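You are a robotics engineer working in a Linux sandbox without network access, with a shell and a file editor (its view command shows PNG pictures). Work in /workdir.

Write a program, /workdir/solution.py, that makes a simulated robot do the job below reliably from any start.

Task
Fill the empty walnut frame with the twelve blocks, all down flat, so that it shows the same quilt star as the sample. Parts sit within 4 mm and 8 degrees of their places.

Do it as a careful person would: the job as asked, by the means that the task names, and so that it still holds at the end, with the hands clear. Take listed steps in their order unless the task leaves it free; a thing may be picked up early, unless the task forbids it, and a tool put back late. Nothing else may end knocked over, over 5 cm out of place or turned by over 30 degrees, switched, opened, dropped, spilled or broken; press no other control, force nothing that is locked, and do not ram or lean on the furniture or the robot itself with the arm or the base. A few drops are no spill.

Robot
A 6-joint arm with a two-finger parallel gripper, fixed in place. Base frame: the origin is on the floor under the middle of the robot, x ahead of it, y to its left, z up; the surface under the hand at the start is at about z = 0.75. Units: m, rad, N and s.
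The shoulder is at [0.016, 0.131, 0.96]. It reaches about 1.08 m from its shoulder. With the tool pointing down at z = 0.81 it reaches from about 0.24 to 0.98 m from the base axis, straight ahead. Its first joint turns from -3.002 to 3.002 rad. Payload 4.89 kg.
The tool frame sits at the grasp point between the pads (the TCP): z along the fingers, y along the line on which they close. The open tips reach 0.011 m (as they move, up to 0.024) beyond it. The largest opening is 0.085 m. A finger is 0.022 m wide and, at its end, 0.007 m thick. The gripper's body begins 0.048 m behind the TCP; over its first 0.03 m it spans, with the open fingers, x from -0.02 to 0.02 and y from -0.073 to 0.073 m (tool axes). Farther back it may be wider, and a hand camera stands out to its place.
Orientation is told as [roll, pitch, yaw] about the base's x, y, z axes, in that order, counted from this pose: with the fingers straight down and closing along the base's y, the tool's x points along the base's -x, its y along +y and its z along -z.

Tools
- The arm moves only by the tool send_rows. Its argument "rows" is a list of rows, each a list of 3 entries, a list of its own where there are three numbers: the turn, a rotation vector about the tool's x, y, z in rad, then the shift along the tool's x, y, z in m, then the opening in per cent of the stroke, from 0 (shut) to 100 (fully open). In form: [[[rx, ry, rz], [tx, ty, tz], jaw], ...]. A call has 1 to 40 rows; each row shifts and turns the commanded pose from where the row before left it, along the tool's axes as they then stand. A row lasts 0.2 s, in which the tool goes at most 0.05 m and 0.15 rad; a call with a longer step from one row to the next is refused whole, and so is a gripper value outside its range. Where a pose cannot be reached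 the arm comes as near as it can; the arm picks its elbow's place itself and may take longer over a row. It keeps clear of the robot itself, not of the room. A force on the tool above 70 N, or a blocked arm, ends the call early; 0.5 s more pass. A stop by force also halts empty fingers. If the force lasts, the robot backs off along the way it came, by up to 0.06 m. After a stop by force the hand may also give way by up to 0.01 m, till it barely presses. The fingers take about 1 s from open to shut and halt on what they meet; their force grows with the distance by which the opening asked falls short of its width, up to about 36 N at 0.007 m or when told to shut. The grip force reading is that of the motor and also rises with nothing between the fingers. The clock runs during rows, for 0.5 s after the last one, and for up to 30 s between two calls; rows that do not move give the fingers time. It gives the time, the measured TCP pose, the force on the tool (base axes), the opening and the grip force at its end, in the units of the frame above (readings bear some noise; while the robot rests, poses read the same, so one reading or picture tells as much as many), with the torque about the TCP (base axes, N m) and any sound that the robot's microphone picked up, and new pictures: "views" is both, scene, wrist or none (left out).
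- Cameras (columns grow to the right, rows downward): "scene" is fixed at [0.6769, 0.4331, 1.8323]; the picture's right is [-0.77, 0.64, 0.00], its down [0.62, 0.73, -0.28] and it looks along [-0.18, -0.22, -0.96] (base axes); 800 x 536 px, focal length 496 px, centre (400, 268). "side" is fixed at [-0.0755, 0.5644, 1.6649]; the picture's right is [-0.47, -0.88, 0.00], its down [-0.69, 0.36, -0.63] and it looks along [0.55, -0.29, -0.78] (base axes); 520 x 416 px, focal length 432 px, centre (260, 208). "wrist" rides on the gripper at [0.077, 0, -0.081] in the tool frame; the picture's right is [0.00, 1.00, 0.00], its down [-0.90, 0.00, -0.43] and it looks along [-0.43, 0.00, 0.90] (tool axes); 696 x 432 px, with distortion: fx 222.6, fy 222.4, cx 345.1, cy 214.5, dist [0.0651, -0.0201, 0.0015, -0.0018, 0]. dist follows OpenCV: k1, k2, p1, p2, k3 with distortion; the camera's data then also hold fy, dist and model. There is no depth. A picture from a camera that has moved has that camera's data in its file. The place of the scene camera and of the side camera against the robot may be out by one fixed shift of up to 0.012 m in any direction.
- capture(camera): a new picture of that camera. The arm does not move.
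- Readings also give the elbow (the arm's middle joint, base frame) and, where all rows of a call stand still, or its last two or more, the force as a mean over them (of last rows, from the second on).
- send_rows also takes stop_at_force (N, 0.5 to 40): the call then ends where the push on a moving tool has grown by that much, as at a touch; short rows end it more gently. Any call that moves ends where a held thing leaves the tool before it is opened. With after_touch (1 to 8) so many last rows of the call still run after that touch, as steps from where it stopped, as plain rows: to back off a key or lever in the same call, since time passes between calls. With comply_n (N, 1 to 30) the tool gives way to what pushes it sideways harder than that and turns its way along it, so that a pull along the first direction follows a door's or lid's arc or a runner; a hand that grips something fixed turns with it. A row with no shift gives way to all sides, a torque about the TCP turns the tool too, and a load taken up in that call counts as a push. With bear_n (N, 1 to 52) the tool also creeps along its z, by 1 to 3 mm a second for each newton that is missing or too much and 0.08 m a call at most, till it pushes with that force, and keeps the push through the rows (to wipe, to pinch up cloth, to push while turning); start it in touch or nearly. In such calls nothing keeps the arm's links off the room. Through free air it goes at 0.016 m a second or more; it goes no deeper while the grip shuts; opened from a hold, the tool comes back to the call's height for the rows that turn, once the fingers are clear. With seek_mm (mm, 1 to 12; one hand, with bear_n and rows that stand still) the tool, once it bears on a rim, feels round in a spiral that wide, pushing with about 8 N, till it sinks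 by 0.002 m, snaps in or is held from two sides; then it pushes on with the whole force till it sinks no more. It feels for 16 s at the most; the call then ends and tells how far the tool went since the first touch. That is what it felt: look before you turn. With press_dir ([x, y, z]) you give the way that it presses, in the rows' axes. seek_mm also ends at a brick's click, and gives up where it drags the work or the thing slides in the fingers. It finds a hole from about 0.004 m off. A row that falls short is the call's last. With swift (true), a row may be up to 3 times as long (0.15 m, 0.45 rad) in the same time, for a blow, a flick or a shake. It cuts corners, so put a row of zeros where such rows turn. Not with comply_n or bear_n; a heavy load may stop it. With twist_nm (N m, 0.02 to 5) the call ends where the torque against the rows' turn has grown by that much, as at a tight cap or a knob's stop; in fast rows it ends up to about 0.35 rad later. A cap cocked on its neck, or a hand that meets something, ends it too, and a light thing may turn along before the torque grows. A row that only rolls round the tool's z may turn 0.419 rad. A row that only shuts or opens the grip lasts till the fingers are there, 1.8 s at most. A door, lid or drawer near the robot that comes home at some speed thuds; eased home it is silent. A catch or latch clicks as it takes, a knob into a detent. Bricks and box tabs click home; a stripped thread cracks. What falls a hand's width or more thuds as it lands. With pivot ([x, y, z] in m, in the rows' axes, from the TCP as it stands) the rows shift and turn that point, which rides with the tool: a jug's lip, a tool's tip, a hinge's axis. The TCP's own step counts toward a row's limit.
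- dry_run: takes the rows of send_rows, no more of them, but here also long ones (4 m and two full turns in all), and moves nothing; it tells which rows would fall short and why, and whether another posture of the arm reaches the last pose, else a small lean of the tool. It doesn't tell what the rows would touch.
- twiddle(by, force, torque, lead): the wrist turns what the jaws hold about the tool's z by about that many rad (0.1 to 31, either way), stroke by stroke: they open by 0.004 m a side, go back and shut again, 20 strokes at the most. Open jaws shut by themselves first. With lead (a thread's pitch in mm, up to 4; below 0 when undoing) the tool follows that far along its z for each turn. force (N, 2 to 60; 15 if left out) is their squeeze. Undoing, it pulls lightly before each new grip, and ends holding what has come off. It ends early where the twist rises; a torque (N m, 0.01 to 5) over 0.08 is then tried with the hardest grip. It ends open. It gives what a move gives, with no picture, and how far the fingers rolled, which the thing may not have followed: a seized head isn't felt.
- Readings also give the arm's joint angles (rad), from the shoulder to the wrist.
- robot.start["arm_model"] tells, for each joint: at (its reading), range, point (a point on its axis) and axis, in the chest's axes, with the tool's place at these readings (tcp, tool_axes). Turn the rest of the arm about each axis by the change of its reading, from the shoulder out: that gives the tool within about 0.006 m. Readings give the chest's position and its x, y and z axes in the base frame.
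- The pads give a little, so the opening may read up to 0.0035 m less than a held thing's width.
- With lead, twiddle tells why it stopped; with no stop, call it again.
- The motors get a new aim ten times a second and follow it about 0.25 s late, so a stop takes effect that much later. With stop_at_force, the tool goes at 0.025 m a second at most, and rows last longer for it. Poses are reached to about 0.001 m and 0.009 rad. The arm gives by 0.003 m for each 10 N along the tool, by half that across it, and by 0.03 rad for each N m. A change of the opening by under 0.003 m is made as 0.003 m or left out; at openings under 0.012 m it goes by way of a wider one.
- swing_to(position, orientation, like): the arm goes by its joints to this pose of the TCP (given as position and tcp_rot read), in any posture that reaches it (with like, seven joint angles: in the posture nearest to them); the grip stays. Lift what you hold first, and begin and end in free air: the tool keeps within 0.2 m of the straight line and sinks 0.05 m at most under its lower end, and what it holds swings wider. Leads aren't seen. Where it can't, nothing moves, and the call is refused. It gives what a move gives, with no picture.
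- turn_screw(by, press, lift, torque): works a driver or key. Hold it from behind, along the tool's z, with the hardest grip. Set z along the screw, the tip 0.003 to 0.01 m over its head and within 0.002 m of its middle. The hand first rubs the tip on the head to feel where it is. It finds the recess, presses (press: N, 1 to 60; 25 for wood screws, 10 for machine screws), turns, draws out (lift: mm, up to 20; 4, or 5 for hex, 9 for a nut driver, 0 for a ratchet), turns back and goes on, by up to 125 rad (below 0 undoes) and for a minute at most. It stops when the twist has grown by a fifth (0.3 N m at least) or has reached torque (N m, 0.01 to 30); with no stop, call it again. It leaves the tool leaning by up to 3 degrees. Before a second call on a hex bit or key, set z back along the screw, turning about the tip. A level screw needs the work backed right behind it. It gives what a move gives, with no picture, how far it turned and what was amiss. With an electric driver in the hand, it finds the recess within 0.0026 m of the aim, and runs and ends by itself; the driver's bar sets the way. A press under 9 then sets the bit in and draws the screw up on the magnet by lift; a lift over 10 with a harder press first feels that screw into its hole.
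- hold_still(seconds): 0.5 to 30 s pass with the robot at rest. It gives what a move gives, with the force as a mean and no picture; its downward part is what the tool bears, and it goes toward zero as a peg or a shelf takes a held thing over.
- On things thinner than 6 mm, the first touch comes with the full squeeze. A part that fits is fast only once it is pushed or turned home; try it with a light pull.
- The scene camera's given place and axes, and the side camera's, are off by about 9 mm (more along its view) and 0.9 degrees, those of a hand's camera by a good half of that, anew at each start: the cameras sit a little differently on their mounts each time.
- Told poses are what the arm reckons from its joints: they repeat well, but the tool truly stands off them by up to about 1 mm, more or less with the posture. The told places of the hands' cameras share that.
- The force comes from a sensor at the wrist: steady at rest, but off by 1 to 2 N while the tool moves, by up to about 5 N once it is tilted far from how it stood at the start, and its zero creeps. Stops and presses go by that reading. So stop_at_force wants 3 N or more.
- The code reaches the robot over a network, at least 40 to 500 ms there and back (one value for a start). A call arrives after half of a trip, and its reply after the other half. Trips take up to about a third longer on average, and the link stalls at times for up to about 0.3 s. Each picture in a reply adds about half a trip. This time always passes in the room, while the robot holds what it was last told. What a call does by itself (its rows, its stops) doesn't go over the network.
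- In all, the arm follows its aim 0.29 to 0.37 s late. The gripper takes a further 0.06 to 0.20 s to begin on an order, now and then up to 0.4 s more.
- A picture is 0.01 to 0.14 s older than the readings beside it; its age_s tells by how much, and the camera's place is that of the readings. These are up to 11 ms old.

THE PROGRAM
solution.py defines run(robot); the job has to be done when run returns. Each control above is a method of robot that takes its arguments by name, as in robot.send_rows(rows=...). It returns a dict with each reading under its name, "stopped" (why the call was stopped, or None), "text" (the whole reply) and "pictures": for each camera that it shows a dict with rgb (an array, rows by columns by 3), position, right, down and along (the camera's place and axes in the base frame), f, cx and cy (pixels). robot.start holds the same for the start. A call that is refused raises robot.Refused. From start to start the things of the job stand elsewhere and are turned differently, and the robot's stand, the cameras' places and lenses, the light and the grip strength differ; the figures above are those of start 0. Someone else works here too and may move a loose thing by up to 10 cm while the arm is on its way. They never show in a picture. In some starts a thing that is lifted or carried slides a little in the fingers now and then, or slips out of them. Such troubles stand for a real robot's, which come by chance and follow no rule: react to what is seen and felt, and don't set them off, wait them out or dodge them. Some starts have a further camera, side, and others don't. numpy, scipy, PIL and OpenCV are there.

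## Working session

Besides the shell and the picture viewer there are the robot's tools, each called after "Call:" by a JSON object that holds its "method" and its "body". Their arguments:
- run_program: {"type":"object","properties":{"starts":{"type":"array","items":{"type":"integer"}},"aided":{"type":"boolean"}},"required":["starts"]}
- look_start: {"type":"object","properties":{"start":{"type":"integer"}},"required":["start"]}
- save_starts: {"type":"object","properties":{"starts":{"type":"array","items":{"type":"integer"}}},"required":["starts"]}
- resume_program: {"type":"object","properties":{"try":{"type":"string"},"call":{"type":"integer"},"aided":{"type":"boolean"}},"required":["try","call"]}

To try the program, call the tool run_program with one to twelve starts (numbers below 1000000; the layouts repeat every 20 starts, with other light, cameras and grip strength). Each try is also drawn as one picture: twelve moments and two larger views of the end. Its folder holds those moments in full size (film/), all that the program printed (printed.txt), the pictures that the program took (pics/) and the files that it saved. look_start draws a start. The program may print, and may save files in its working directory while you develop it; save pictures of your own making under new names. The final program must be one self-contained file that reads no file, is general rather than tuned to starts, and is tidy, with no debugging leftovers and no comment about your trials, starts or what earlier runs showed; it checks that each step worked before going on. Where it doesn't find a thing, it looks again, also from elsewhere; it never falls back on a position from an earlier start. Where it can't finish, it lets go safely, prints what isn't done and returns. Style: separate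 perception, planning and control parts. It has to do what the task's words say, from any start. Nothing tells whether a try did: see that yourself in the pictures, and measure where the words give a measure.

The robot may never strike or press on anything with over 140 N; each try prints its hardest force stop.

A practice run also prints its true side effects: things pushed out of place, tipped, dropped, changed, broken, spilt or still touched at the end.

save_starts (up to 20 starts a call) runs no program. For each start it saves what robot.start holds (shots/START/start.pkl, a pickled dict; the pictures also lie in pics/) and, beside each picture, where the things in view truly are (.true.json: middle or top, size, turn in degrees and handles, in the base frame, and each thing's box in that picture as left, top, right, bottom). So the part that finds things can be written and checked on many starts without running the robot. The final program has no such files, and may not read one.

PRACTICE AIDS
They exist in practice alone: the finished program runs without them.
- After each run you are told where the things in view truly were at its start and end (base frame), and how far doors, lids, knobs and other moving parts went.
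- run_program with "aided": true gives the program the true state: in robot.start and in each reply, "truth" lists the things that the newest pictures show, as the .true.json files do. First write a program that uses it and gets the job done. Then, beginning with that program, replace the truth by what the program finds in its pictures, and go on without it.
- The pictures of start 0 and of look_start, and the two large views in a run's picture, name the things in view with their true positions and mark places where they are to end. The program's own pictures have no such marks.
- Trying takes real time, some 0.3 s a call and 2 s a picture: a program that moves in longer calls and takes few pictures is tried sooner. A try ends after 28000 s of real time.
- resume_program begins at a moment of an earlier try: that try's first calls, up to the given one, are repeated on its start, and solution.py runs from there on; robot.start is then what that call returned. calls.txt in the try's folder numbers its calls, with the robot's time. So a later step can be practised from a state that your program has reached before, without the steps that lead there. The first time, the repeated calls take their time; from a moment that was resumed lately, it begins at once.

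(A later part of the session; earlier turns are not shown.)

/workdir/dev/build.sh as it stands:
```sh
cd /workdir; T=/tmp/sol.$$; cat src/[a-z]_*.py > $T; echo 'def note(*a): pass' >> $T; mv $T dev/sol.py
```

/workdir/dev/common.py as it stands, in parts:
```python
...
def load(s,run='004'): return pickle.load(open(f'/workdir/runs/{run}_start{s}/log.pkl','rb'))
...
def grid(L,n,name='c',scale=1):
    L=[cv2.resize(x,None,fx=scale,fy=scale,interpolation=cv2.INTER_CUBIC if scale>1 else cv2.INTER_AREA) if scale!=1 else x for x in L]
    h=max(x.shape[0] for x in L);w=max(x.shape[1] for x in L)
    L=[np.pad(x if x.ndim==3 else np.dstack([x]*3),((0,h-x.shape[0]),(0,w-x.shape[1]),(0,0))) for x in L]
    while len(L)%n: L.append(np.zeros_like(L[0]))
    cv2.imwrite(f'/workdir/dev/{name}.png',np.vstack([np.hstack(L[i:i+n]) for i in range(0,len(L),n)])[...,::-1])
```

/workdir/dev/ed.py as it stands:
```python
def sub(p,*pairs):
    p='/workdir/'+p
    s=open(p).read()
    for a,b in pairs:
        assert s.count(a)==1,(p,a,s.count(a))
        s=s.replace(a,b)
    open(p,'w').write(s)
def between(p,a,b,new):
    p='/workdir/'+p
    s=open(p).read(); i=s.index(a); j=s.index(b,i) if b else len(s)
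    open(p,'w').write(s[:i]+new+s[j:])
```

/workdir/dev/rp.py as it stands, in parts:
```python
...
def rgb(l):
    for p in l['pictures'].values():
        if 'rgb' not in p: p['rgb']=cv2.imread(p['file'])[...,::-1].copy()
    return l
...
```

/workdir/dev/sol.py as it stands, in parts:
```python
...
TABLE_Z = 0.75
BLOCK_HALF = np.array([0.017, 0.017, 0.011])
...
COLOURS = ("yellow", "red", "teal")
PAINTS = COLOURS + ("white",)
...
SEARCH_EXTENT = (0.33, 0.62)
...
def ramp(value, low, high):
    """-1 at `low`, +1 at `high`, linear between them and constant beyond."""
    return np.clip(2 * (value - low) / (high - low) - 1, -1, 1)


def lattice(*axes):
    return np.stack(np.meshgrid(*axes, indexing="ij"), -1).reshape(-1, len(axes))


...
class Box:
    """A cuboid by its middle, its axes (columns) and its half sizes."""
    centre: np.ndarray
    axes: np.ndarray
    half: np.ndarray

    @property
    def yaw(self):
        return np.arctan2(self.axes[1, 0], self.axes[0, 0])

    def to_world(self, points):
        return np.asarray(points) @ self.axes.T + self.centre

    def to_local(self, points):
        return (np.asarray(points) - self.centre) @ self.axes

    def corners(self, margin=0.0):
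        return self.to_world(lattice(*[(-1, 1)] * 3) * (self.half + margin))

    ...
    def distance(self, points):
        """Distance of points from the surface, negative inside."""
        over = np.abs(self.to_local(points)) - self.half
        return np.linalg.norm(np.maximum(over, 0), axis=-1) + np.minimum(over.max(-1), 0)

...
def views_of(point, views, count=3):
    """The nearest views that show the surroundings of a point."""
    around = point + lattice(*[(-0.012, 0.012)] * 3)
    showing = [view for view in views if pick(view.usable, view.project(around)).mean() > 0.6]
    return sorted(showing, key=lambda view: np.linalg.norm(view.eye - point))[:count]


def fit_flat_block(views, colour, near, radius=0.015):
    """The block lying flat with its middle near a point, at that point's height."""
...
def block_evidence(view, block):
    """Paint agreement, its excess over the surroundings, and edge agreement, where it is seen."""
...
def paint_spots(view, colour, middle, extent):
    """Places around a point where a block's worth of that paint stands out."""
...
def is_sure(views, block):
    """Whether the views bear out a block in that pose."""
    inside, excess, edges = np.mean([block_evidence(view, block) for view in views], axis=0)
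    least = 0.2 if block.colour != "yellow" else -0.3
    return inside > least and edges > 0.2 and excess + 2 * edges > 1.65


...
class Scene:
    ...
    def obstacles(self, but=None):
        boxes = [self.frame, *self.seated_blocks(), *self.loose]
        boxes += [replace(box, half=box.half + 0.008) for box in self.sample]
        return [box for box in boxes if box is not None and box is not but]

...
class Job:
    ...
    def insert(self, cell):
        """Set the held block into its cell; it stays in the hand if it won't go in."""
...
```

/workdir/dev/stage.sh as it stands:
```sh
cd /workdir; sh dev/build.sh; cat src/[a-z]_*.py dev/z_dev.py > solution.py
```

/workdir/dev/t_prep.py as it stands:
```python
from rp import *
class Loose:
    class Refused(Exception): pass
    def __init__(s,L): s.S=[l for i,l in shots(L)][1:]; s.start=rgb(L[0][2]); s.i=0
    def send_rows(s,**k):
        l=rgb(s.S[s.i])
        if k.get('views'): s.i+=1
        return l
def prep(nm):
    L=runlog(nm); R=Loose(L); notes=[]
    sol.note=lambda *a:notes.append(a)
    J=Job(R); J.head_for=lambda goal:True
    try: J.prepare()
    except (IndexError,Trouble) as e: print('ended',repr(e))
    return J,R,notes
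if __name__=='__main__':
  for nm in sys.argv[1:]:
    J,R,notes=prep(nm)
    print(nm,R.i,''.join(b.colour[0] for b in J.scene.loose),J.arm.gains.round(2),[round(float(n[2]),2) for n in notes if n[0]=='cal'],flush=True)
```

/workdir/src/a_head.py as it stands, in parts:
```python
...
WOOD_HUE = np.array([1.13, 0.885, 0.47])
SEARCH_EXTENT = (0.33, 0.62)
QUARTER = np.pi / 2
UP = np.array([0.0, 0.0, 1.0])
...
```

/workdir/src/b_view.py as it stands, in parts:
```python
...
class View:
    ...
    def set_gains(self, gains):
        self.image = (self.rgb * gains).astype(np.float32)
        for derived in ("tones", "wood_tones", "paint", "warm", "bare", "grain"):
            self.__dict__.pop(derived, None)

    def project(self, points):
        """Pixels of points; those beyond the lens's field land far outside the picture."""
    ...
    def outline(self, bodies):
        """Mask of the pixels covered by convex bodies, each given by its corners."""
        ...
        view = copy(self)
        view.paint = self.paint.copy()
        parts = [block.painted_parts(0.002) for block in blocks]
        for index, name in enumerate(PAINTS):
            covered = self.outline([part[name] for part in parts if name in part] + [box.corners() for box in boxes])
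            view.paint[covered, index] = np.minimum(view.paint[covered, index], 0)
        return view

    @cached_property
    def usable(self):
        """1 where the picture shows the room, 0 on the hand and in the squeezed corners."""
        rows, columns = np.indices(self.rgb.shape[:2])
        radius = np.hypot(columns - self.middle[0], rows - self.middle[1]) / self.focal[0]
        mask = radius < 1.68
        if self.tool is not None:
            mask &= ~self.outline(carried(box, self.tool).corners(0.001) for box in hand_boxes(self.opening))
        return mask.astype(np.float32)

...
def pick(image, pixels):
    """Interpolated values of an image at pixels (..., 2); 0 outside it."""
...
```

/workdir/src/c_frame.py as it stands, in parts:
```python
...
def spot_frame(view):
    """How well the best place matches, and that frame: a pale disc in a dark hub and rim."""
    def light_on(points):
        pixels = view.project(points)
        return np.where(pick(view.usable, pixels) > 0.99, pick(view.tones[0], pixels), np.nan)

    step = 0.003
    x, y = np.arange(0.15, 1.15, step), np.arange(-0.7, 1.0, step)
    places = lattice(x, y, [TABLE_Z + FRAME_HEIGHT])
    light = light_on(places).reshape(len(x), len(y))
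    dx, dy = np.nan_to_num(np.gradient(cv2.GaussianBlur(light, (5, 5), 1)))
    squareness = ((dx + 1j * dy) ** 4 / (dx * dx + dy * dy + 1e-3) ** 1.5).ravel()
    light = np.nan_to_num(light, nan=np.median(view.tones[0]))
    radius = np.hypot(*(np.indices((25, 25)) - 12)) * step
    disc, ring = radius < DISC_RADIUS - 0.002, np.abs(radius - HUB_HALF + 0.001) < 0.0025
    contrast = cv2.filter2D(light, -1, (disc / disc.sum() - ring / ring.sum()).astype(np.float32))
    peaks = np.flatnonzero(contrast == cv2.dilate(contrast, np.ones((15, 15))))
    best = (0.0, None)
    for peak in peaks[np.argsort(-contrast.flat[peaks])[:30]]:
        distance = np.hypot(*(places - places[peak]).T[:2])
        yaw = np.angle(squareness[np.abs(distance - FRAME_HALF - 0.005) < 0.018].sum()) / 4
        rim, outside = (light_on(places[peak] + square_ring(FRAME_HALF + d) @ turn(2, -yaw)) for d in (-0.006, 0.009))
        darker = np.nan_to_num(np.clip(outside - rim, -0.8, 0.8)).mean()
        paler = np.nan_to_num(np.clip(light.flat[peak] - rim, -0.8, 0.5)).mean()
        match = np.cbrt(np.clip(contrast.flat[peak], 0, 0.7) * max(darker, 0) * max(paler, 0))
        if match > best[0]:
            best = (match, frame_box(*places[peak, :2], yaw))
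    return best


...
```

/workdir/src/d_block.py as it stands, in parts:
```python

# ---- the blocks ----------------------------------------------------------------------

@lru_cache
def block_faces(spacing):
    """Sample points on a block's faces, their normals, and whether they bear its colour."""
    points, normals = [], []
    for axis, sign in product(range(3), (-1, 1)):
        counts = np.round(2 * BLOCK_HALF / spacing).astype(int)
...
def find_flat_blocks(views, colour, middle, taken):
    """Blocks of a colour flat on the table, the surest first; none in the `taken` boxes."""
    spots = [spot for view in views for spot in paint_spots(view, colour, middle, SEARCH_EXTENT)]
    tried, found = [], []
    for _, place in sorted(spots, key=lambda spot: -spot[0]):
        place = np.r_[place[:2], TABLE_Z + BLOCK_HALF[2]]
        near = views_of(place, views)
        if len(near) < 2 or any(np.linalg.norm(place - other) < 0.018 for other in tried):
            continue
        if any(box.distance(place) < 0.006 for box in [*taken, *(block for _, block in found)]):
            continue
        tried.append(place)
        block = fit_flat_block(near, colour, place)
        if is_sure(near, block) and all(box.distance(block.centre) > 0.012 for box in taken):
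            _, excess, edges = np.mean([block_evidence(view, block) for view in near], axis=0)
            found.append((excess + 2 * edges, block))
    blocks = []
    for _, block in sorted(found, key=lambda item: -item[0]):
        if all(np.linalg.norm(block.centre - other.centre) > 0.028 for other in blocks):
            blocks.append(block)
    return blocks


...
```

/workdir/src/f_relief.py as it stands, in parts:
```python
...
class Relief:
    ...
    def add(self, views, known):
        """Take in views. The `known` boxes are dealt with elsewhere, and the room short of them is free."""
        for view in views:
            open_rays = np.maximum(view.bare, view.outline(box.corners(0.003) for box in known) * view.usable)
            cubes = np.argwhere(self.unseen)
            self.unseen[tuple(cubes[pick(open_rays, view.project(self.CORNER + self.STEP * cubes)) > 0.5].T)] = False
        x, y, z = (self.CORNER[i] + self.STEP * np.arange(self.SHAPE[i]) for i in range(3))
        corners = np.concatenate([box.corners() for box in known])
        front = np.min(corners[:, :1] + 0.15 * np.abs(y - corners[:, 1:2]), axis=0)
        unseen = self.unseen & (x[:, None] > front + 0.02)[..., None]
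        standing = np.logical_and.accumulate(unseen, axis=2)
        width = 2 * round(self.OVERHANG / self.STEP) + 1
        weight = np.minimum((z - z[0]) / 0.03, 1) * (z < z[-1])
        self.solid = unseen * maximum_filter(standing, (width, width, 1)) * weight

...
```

```bash
cd /workdir && python3 - <<'E'
import sys; sys.path.insert(0,'dev')
from ed import *
sub('src/b_view.py',
('''        self.image = (self.rgb * gains).astype(np.float32)
        for derived in ("tones", "wood_tones", "paint", "warm", "bare", "grain"):
''','''        self.gains = np.float32(gains)
        for derived in ("paint", "warm", "bare", "grain"):
'''),
('''    @cached_property
    def tones(self):''','''    @property
    def image(self):
        return cv2.transform(self.rgb.astype(np.float32), np.diag(self.gains))

    def tones(self):'''))
between('src/b_view.py','''    @cached_property
    def wood_tones(self):''','''    @cached_property
    def grain(self):''','''    def against_wood(self, light, yellowness, redness):
        """Tones measured against the bare table around each pixel, the yellowness as a share of the table's."""
        woody = (self.usable > 0) & (yellowness > 0.3) & (np.abs(redness - 0.23) < 0.15)
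        woody &= light > np.percentile(light, 75) - 0.7

        def around(tone, scale):
            usual = np.median(tone[woody]) if woody.any() else np.median(tone)
            small = np.clip(np.where(woody, tone, usual)[::4, ::4] * scale, 0, 255).astype(np.uint8)
            return cv2.resize(cv2.medianBlur(small, 45), tone.shape[::-1]).astype(np.float32) / scale

        share = yellowness / np.maximum(around(yellowness, 160), 0.1)
        return light - around(light, 44), share, redness - around(redness, 300)

    @cached_property
    def paint(self):
        """Per pixel, in the order of PAINTS: +1 for surely that paint, -1 for surely not."""
        tones = self.tones()
        light, share, redness = self.against_wood(*tones)
        green_over_blue = tones[1] - tones[2] / 2
        red_over_green = 2 * np.exp(light) * np.sinh(tones[2] / 2)
        yellow = np.minimum.reduce([ramp(share, 1.05, 1.35), ramp(np.abs(redness), 0.3, 0.15), ramp(light, -1.3, -1)])
        red = np.minimum(np.maximum(ramp(redness, 0.2, 0.5), ramp(red_over_green, 0.25, 0.45)),
                         ramp(green_over_blue + 0.25 * np.clip(light, -1.3, 0), 0.4, 0.2))
        teal = np.minimum(ramp(redness, -0.3, -0.6), ramp(np.abs(green_over_blue), 0.5, 0.3))
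        white = np.minimum.reduce([ramp(share, 0.8, 0.5), ramp(np.abs(redness + 0.15), 0.35, 0.2),
                                   ramp(light, -0.8, -0.45)])
        return (np.dstack([yellow, red, teal, white]) * self.usable[..., None]).astype(np.float32)

    @cached_property
    def warm(self):
        """Like the yellow paint's map, but only meant to tell it from walnut and other paints."""
        light, share, redness = self.against_wood(*self.tones())
        warm = np.minimum.reduce([ramp(share, 0.5, 0.85), ramp(np.abs(redness), 0.35, 0.2), ramp(light, -0.8, -0.5)])
        return (warm * self.usable).astype(np.float32)

    def bare(self):
        """1 where the picture shows bare wood, so that nothing stands along that ray."""
        light, share, redness = self.against_wood(*self.tones())
        wood = (share > 0.7) & (np.abs(redness) < 0.14) & (light > -0.65)
        return cv2.erode((wood * self.usable).astype(np.float32), np.ones((3, 3)))

''')
sub('src/b_view.py',('("paint", "warm", "bare", "grain")','("paint", "warm", "grain")'))
sub('src/c_frame.py',('pick(view.tones[0], pixels)','pick(picture, pixels)'),('''    step = 0.003
    x, y = np.arange(0.15''','''    picture, step = view.tones()[0], 0.003
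    x, y = np.arange(0.15'''),('np.median(view.tones[0])','np.median(picture)'))
sub('src/f_relief.py',('''            open_rays = np.maximum(view.bare, view.outline(box.corners(0.003) for box in known) * view.usable)
            cubes = np.argwhere(self.unseen)
            self.unseen[tuple(cubes[pick(open_rays, view.project(self.CORNER + self.STEP * cubes)) > 0.5].T)] = False
''','''            open_rays = np.maximum(view.bare(), view.outline(box.corners(0.003) for box in known) * view.usable)
            for cubes in np.array_split(np.argwhere(self.unseen), 20):
                seen = pick(open_rays, view.project(self.CORNER + self.STEP * cubes)) > 0.5
                self.unseen[tuple(cubes[seen].T)] = False
'''))
E
grep -n "tones\|\.bare\|\.image" src/*.py; cd dev; python3 t_mem.py 023_start73
cat > t_spots.py <<'E'
from t_prep import *
rows=[]
for nm in sys.argv[2:]:
    V=[]
    f=Job.note_flat_blocks
    def hook(s,views): V[:]=views
    Job.note_flat_blocks=hook
    J,R,notes=prep(nm); Job.note_flat_blocks=f
    mid=J.scene.frame.centre; step=.003
    x,y=(mid[i]+np.arange(-SEARCH_EXTENT[i],SEARCH_EXTENT[i],step) for i in (0,1)); places=lattice(x,y,[TABLE_Z+1.5*BLOCK_HALF[2]])
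    for colour in COLOURS:
        C=[]
        for v in V:
            px=v.project(places); paint=pick(v.paint,px)[:,PAINTS.index(colour)].reshape(len(x),len(y)); seen=pick(v.usable,px).reshape(paint.shape)
            sh=(paint+seen)/2; C.append(cv2.dilate(cv2.GaussianBlur(sh,(0,0),.008/step)-cv2.GaussianBlur(sh,(0,0),.03/step),np.ones((3,3))))
        spots=[s for v in V for s in paint_spots(v,colour,mid,SEARCH_EXTENT)]; tried=[]; found=[]
        for c,place in sorted(spots,key=lambda s:-s[0]):
            place=np.r_[place[:2],.761]; near=views_of(place,V)
            if len(near)<2 or any(np.linalg.norm(place-o)<.018 for o in tried) or any(b.distance(place)<.006 for b in J.scene.obstacles()+found): continue
            tried.append(place); b=fit_flat_block(near,colour,place); ok=is_sure(near,b) and all(o.distance(b.centre)>.012 for o in J.scene.obstacles())
            if ok: found.append(b)
            i,j=int(round((place[0]-x[0])/step)),int(round((place[1]-y[0])/step))
            show=views_of(place,V,20)
            rows.append(dict(nm=nm,colour=colour,ok=ok,c=c,rank=len(tried),near=[C[V.index(v)][i,j] for v in near],all=[C[V.index(v)][i,j] for v in show],p=b.centre))
    print(nm,sum(r['nm']==nm for r in rows),sum(r['nm']==nm and r['ok'] for r in rows),flush=True)
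    pickle.dump(rows,open(sys.argv[1],'wb'))
E
export OMP_NUM_THREADS=1 OPENBLAS_NUM_THREADS=1; (python3 t_spots.py sp1.pkl $(cd ../runs; ls -d 022*) 023_start73 & python3 t_spots.py sp2.pkl 010_start41 013_start67 013_start62 013_start66 011_start40 011_start45 012_start58 013_start55 012_start56; wait)
```

```text
src/b_view.py:81:    def tones(self):
src/b_view.py:83:        red, green, blue = np.log(cv2.GaussianBlur(self.image, (0, 0), 0.8) + 4).transpose(2, 0, 1)
src/b_view.py:102:        tones = self.tones()
src/b_view.py:103:        light, share, redness = self.against_wood(*tones)
src/b_view.py:104:        green_over_blue = tones[1] - tones[2] / 2
src/b_view.py:105:        red_over_green = 2 * np.exp(light) * np.sinh(tones[2] / 2)
src/b_view.py:117:        light, share, redness = self.against_wood(*self.tones())
src/b_view.py:123:        light, share, redness = self.against_wood(*self.tones())
src/b_view.py:130:        logs = np.log(cv2.GaussianBlur(self.image, (0, 0), 0.8) + 20)
src/b_view.py:179:    profile = pick(view.image, strips).mean(2)
src/c_frame.py:16:    picture, step = view.tones()[0], 0.003
src/f_relief.py:17:            open_rays = np.maximum(view.bare(), view.outline(box.corners(0.003) for box in known) * view.usable)
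(78, 78)
sight_frame cpu 4.6 wall 3.9 (107, 123)
add cpu 0.4 wall 0.4 (108, 140)
sight_frame cpu 0.7 wall 0.6 (133, 140)
sight_frame cpu 0.6 wall 0.5 (134, 140)
sight_frame cpu 0.6 wall 0.5 (135, 140)
sight_frame cpu 0.6 wall 0.5 (137, 140)
calibrate cpu 0.4 wall 0.4 (137, 140)
spot_sample cpu 1.2 wall 1.2 (193, 193)
spot_sample cpu 0.1 wall 0.1 (198, 198)
spot_sample cpu 0.1 wall 0.1 (207, 207)
read_sample cpu 2.6 wall 2.4 (208, 208)
find_flat_blocks cpu 17.1 wall 17.1 (252, 252)
find_flat_blocks cpu 3.1 wall 3.1 (252, 252)
find_flat_blocks cpu 3.9 wall 3.9 (252, 252)
add cpu 2.1 wall 2.1 (282, 282)
plan_transfer cpu 2.3 wall 2.3 (155, 282)
010_start41 131 16
022_start1047 150 14
013_start67 148 12
022_start1074 134 15
013_start62 116 15
022_start1100 146 16
013_start66 113 15
022_start1103 164 14
011_start40 143 15
022_start1106 199 16
011_start45 157 14
022_start1109 135 11
012_start58 131 13
022_start1137 164 15
013_start55 175 15
022_start64 148 14
012_start56 148 14
023_start73 138 16
```

```bash
cd /workdir/dev && cat > t_sp2.py <<'E'
import pickle,numpy as np
R=pickle.load(open('sp1.pkl','rb'))+pickle.load(open('sp2.pkl','rb'))
for col in ('yellow','red','teal'):
    Q=[r for r in R if r['colour']==col]; 
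    # first sure hit per block
    T=[];seen=[]
    for r in Q:
        if r['ok'] and not any(n==r['nm'] and np.linalg.norm(p-r['p'])<.028 for n,p in seen): T.append(r); seen.append((r['nm'],r['p']))
    F=[r for r in Q if not r['ok']]
    print(col,len(T),len(F),'rank',sorted(r['rank'] for r in T)[-8:])
    for name,f in (('mean3',lambda r:np.mean(r['near'])),('second',lambda r:sorted(r['all'])[-2]),('meanall',lambda r:np.mean(r['all'])),('2nd near',lambda r:sorted(r['near'])[-2])):
        t=np.sort([f(r) for r in T]); fl=np.array([f(r) for r in F])
        print('  ',name,t[:6].round(2),'false kept at',{th:round((fl>th).mean(),2).item() for th in (.05,.1,.15,.2,.25)})
    from collections import Counter
    print({k:v for k,v in Counter(r['nm'] for r in T).items() if v!=4})
E
python3 t_sp2.py
```

```text
yellow 70 1922 rank [5, 5, 5, 5, 5, 5, 7, 9]
   mean3 [0.16 0.25 0.28 0.28 0.29 0.29] false kept at {0.05: 0.87, 0.1: 0.64, 0.15: 0.41, 0.2: 0.23, 0.25: 0.12}
   second [0.25 0.26 0.38 0.43 0.43 0.44] false kept at {0.05: 0.62, 0.1: 0.49, 0.15: 0.37, 0.2: 0.25, 0.25: 0.15}
   meanall [0.29 0.29 0.36 0.36 0.36 0.38] false kept at {0.05: 0.87, 0.1: 0.61, 0.15: 0.37, 0.2: 0.19, 0.25: 0.11}
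   2nd near [0.03 0.18 0.2  0.23 0.25 0.25] false kept at {0.05: 0.5, 0.1: 0.37, 0.15: 0.26, 0.2: 0.18, 0.25: 0.09}
{'010_start41': 3, '013_start67': 3}
red 71 199 rank [11, 11, 11, 11, 11, 11, 11, 11]
   mean3 [0.42 0.43 0.43 0.45 0.45 0.45] false kept at {0.05: 0.89, 0.1: 0.77, 0.15: 0.66, 0.2: 0.48, 0.25: 0.31}
   second [0.43 0.44 0.47 0.51 0.51 0.52] false kept at {0.05: 0.54, 0.1: 0.5, 0.15: 0.45, 0.2: 0.37, 0.25: 0.34}
   meanall [0.42 0.43 0.45 0.46 0.46 0.48] false kept at {0.05: 0.95, 0.1: 0.76, 0.15: 0.47, 0.2: 0.35, 0.25: 0.27}
   2nd near [0.38 0.43 0.44 0.47 0.47 0.51] false kept at {0.05: 0.44, 0.1: 0.41, 0.15: 0.37, 0.2: 0.33, 0.25: 0.31}
{'022_start1109': 3}
teal 72 259 rank [10, 10, 10, 10, 11, 11, 11, 11]
   mean3 [0.31 0.4  0.41 0.49 0.49 0.5 ] false kept at {0.05: 0.95, 0.1: 0.81, 0.15: 0.59, 0.2: 0.3, 0.25: 0.07}
   second [0.51 0.52 0.52 0.53 0.53 0.53] false kept at {0.05: 0.45, 0.1: 0.39, 0.15: 0.26, 0.2: 0.11, 0.25: 0.06}
   meanall [0.38 0.44 0.47 0.47 0.48 0.49] false kept at {0.05: 0.97, 0.1: 0.84, 0.15: 0.36, 0.2: 0.11, 0.25: 0.05}
   2nd near [0.42 0.42 0.44 0.5  0.51 0.51] false kept at {0.05: 0.41, 0.1: 0.36, 0.15: 0.23, 0.2: 0.1, 0.25: 0.05}
{}
```

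```bash
cd /workdir && python3 - <<'E'
import sys; sys.path.insert(0,'dev')
from ed import *
sub('src/d_block.py',('''        if len(near) < 2 or any(np.linalg.norm(place - other) < 0.018 for other in tried):
            continue
''','''        if len(tried) == MOST_SPOTS:
            break
        if len(near) < 2 or any(np.linalg.norm(place - other) < 0.018 for other in tried):
            continue
'''),('''        place = np.r_[place[:2], TABLE_Z + BLOCK_HALF[2]]
        near = views_of(place, views)
        if len(tried) == MOST_SPOTS:
            break
''','''        if len(tried) == MOST_SPOTS:
            break
        place = np.r_[place[:2], TABLE_Z + BLOCK_HALF[2]]
        near = views_of(place, views)
'''),('''# ---- the blocks ----------------------------------------------------------------------

''','''# ---- the blocks ----------------------------------------------------------------------

SEARCH_EXTENT = (0.33, 0.62)
MOST_SPOTS = 28


'''))
sub('src/a_head.py',('SEARCH_EXTENT = (0.33, 0.62)\n',''))
E
cd dev; tail -22 ../runs/022_start1109/notes.txt | cut -c1-150; python3 t_miss.py 022_start1109
```

```text
[247] frame [0.5 0.6 0. ]
[251] in [1.8 0.2 3.2] [0.1, 0.4, -0.2]
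[253] floor True [-0.3  0.2  0.5] [1.3, 0.2, 1.1]
[256] track 1.0 [694.3 344.2] 6.5
[256] placed True 1.0
[262] track 1.0 [694. 344.] 6.48
[262] recheck (1.5, 0.5) [-0.2  1.3  0. ] True
[262] recheck (1.5, -1.5) [0.8 0.6 0. ] True
[262] free red [0.797 0.269 0.815] [-0.03 -1.   -0.08] 0.33 -0.29 [0.17 1.09 0.17]
[262] around [0.694 0.344 0.77 ] red None
[262] plan red [0.848 0.213 0.761] (1.5, -0.5) [1.94 0.   0.05 0.11]
[265] way [-0.78 -0.21  0.58]
[273] held [ 0.4 -0.  -0. ] False
[273] track 0.83 [693.4 344. ] 6.35
[273] frame [-0.6 -0.1  0. ]
[276] in [-0.   0.1  2.9] [-0.5, -0.3, 0.6]
[278] floor True [-0.2 -0.4 -0.7] [-0.6, -0.2, 1.4]
[281] track 0.81 [693.6 344.2] 6.31
[281] placed True 1.0
[283] track 1.0 [693.7 343.8] 6.45
[287] final [1. 1. 1. 1. 1. 1. 1. 1. 1. 1. 1. 1.]
[288] cpu 85
022_start1109 red [0.927 0.42  0.761] 0.99 0.38 [[-0.15, 0.7, 0.2], [-0.14, 0.8, 0.23], [-0.28, 0.37, 0.12]]
```

View /workdir/dev/c.png

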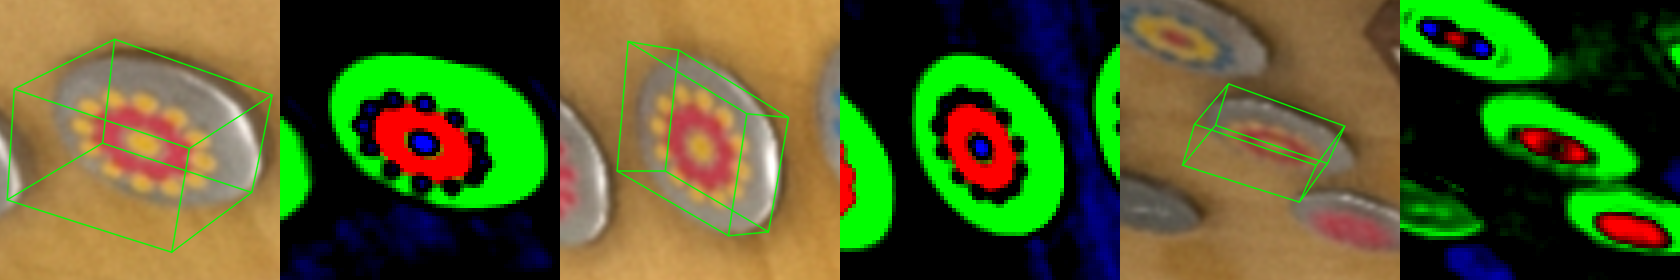

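```bash
cd /workdir/dev && cat > t_m2.py <<'E'
from t_prep import *
nm,col=sys.argv[1:3]; p=np.r_[float(sys.argv[3]),float(sys.argv[4]),.761]
V=[]
def hook(s,views): V[:]=views
Job.note_flat_blocks=hook
J,R,notes=prep(nm); out=[]
for k,v in enumerate(V):
    print(k,[(round(float(c),2),q.round(3)) for c,q in paint_spots(v,col,J.scene.frame.centre,SEARCH_EXTENT) if np.linalg.norm((q-p)[:2])<.04], v in views_of(p,V))
    u,w=v.project(p).astype(int)
    if not(0<u<696 and 0<w<432): continue
    out+=[cv2.resize(np.pad(x,((50,50),(50,50),(0,0)))[w+10:w+90,u+10:u+90],(240,240),interpolation=2) for x in (v.rgb,((v.paint[...,[1,3,0]]+1)*127).astype(np.uint8))]
near=views_of(p,V); b=fit_flat_block(near,col,p); print(b.centre,[block_evidence(v,b).round(2) for v in near])
grid(out,6)
E
python3 t_m2.py 022_start1109 red 0.847 0.214
```

```text
0 [(0.16, array([0.831, 0.222, 0.766]))] True
1 [] False
2 [(0.17, array([0.825, 0.225, 0.766]))] False
3 [] False
4 [(0.71, array([0.84 , 0.231, 0.766]))] True
5 [] False
6 [] False
7 [(0.71, array([0.84 , 0.228, 0.766]))] True
8 [] False
9 [] False
10 [] False
[0.84739823 0.21286909 0.761     ] [array([0.91, 2.  , 0.53]), array([0.86, 1.73, 0.58]), array([0.74, 1.87, 0.57])]
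```

View /workdir/dev/c.png

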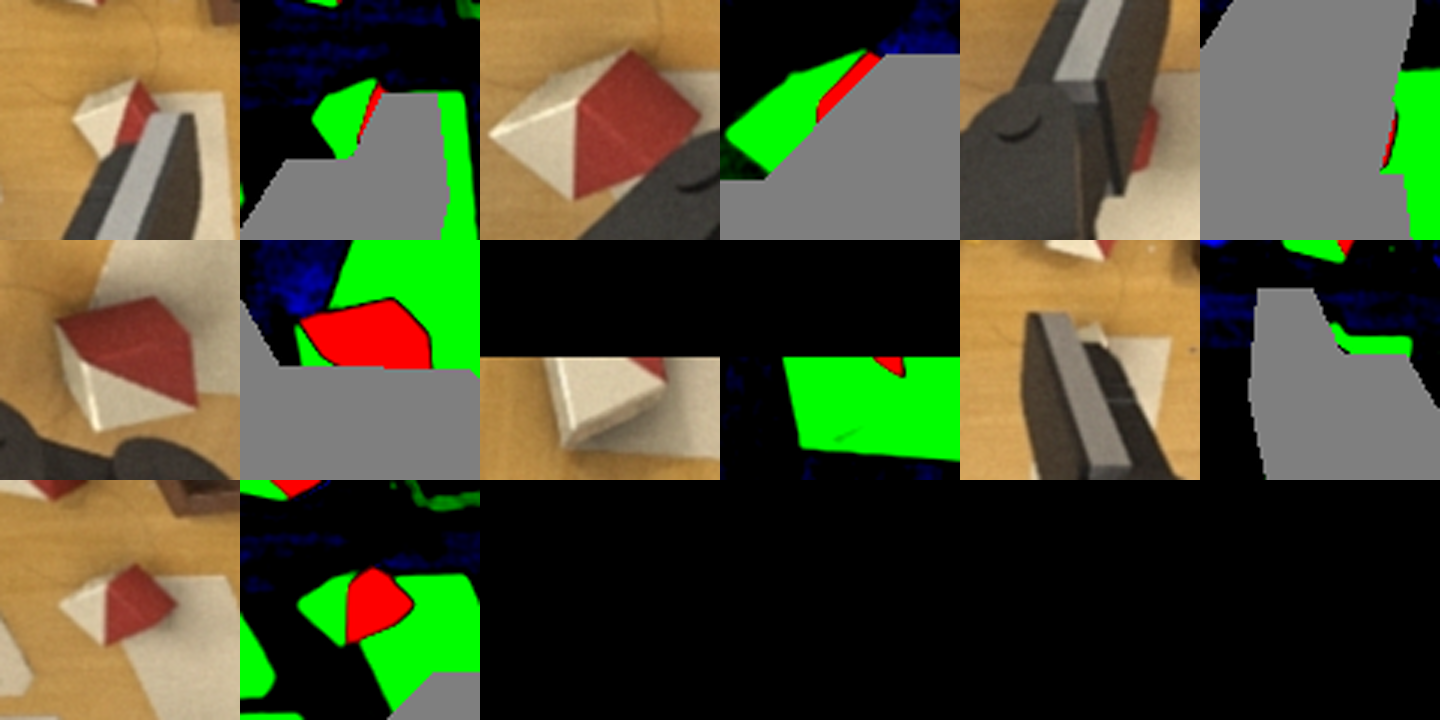

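```bash
cd /workdir && sh dev/stage.sh && cd dev && python3 t_mem.py 023_start73 | tail -6
```

```text
read_sample cpu 2.7 wall 2.6 (209, 209)
find_flat_blocks cpu 5.9 wall 6.0 (257, 257)
find_flat_blocks cpu 2.1 wall 2.1 (257, 257)
find_flat_blocks cpu 3.3 wall 3.3 (257, 257)
add cpu 3.0 wall 3.0 (257, 302)
plan_transfer cpu 3.3 wall 3.3 (259, 302)
```

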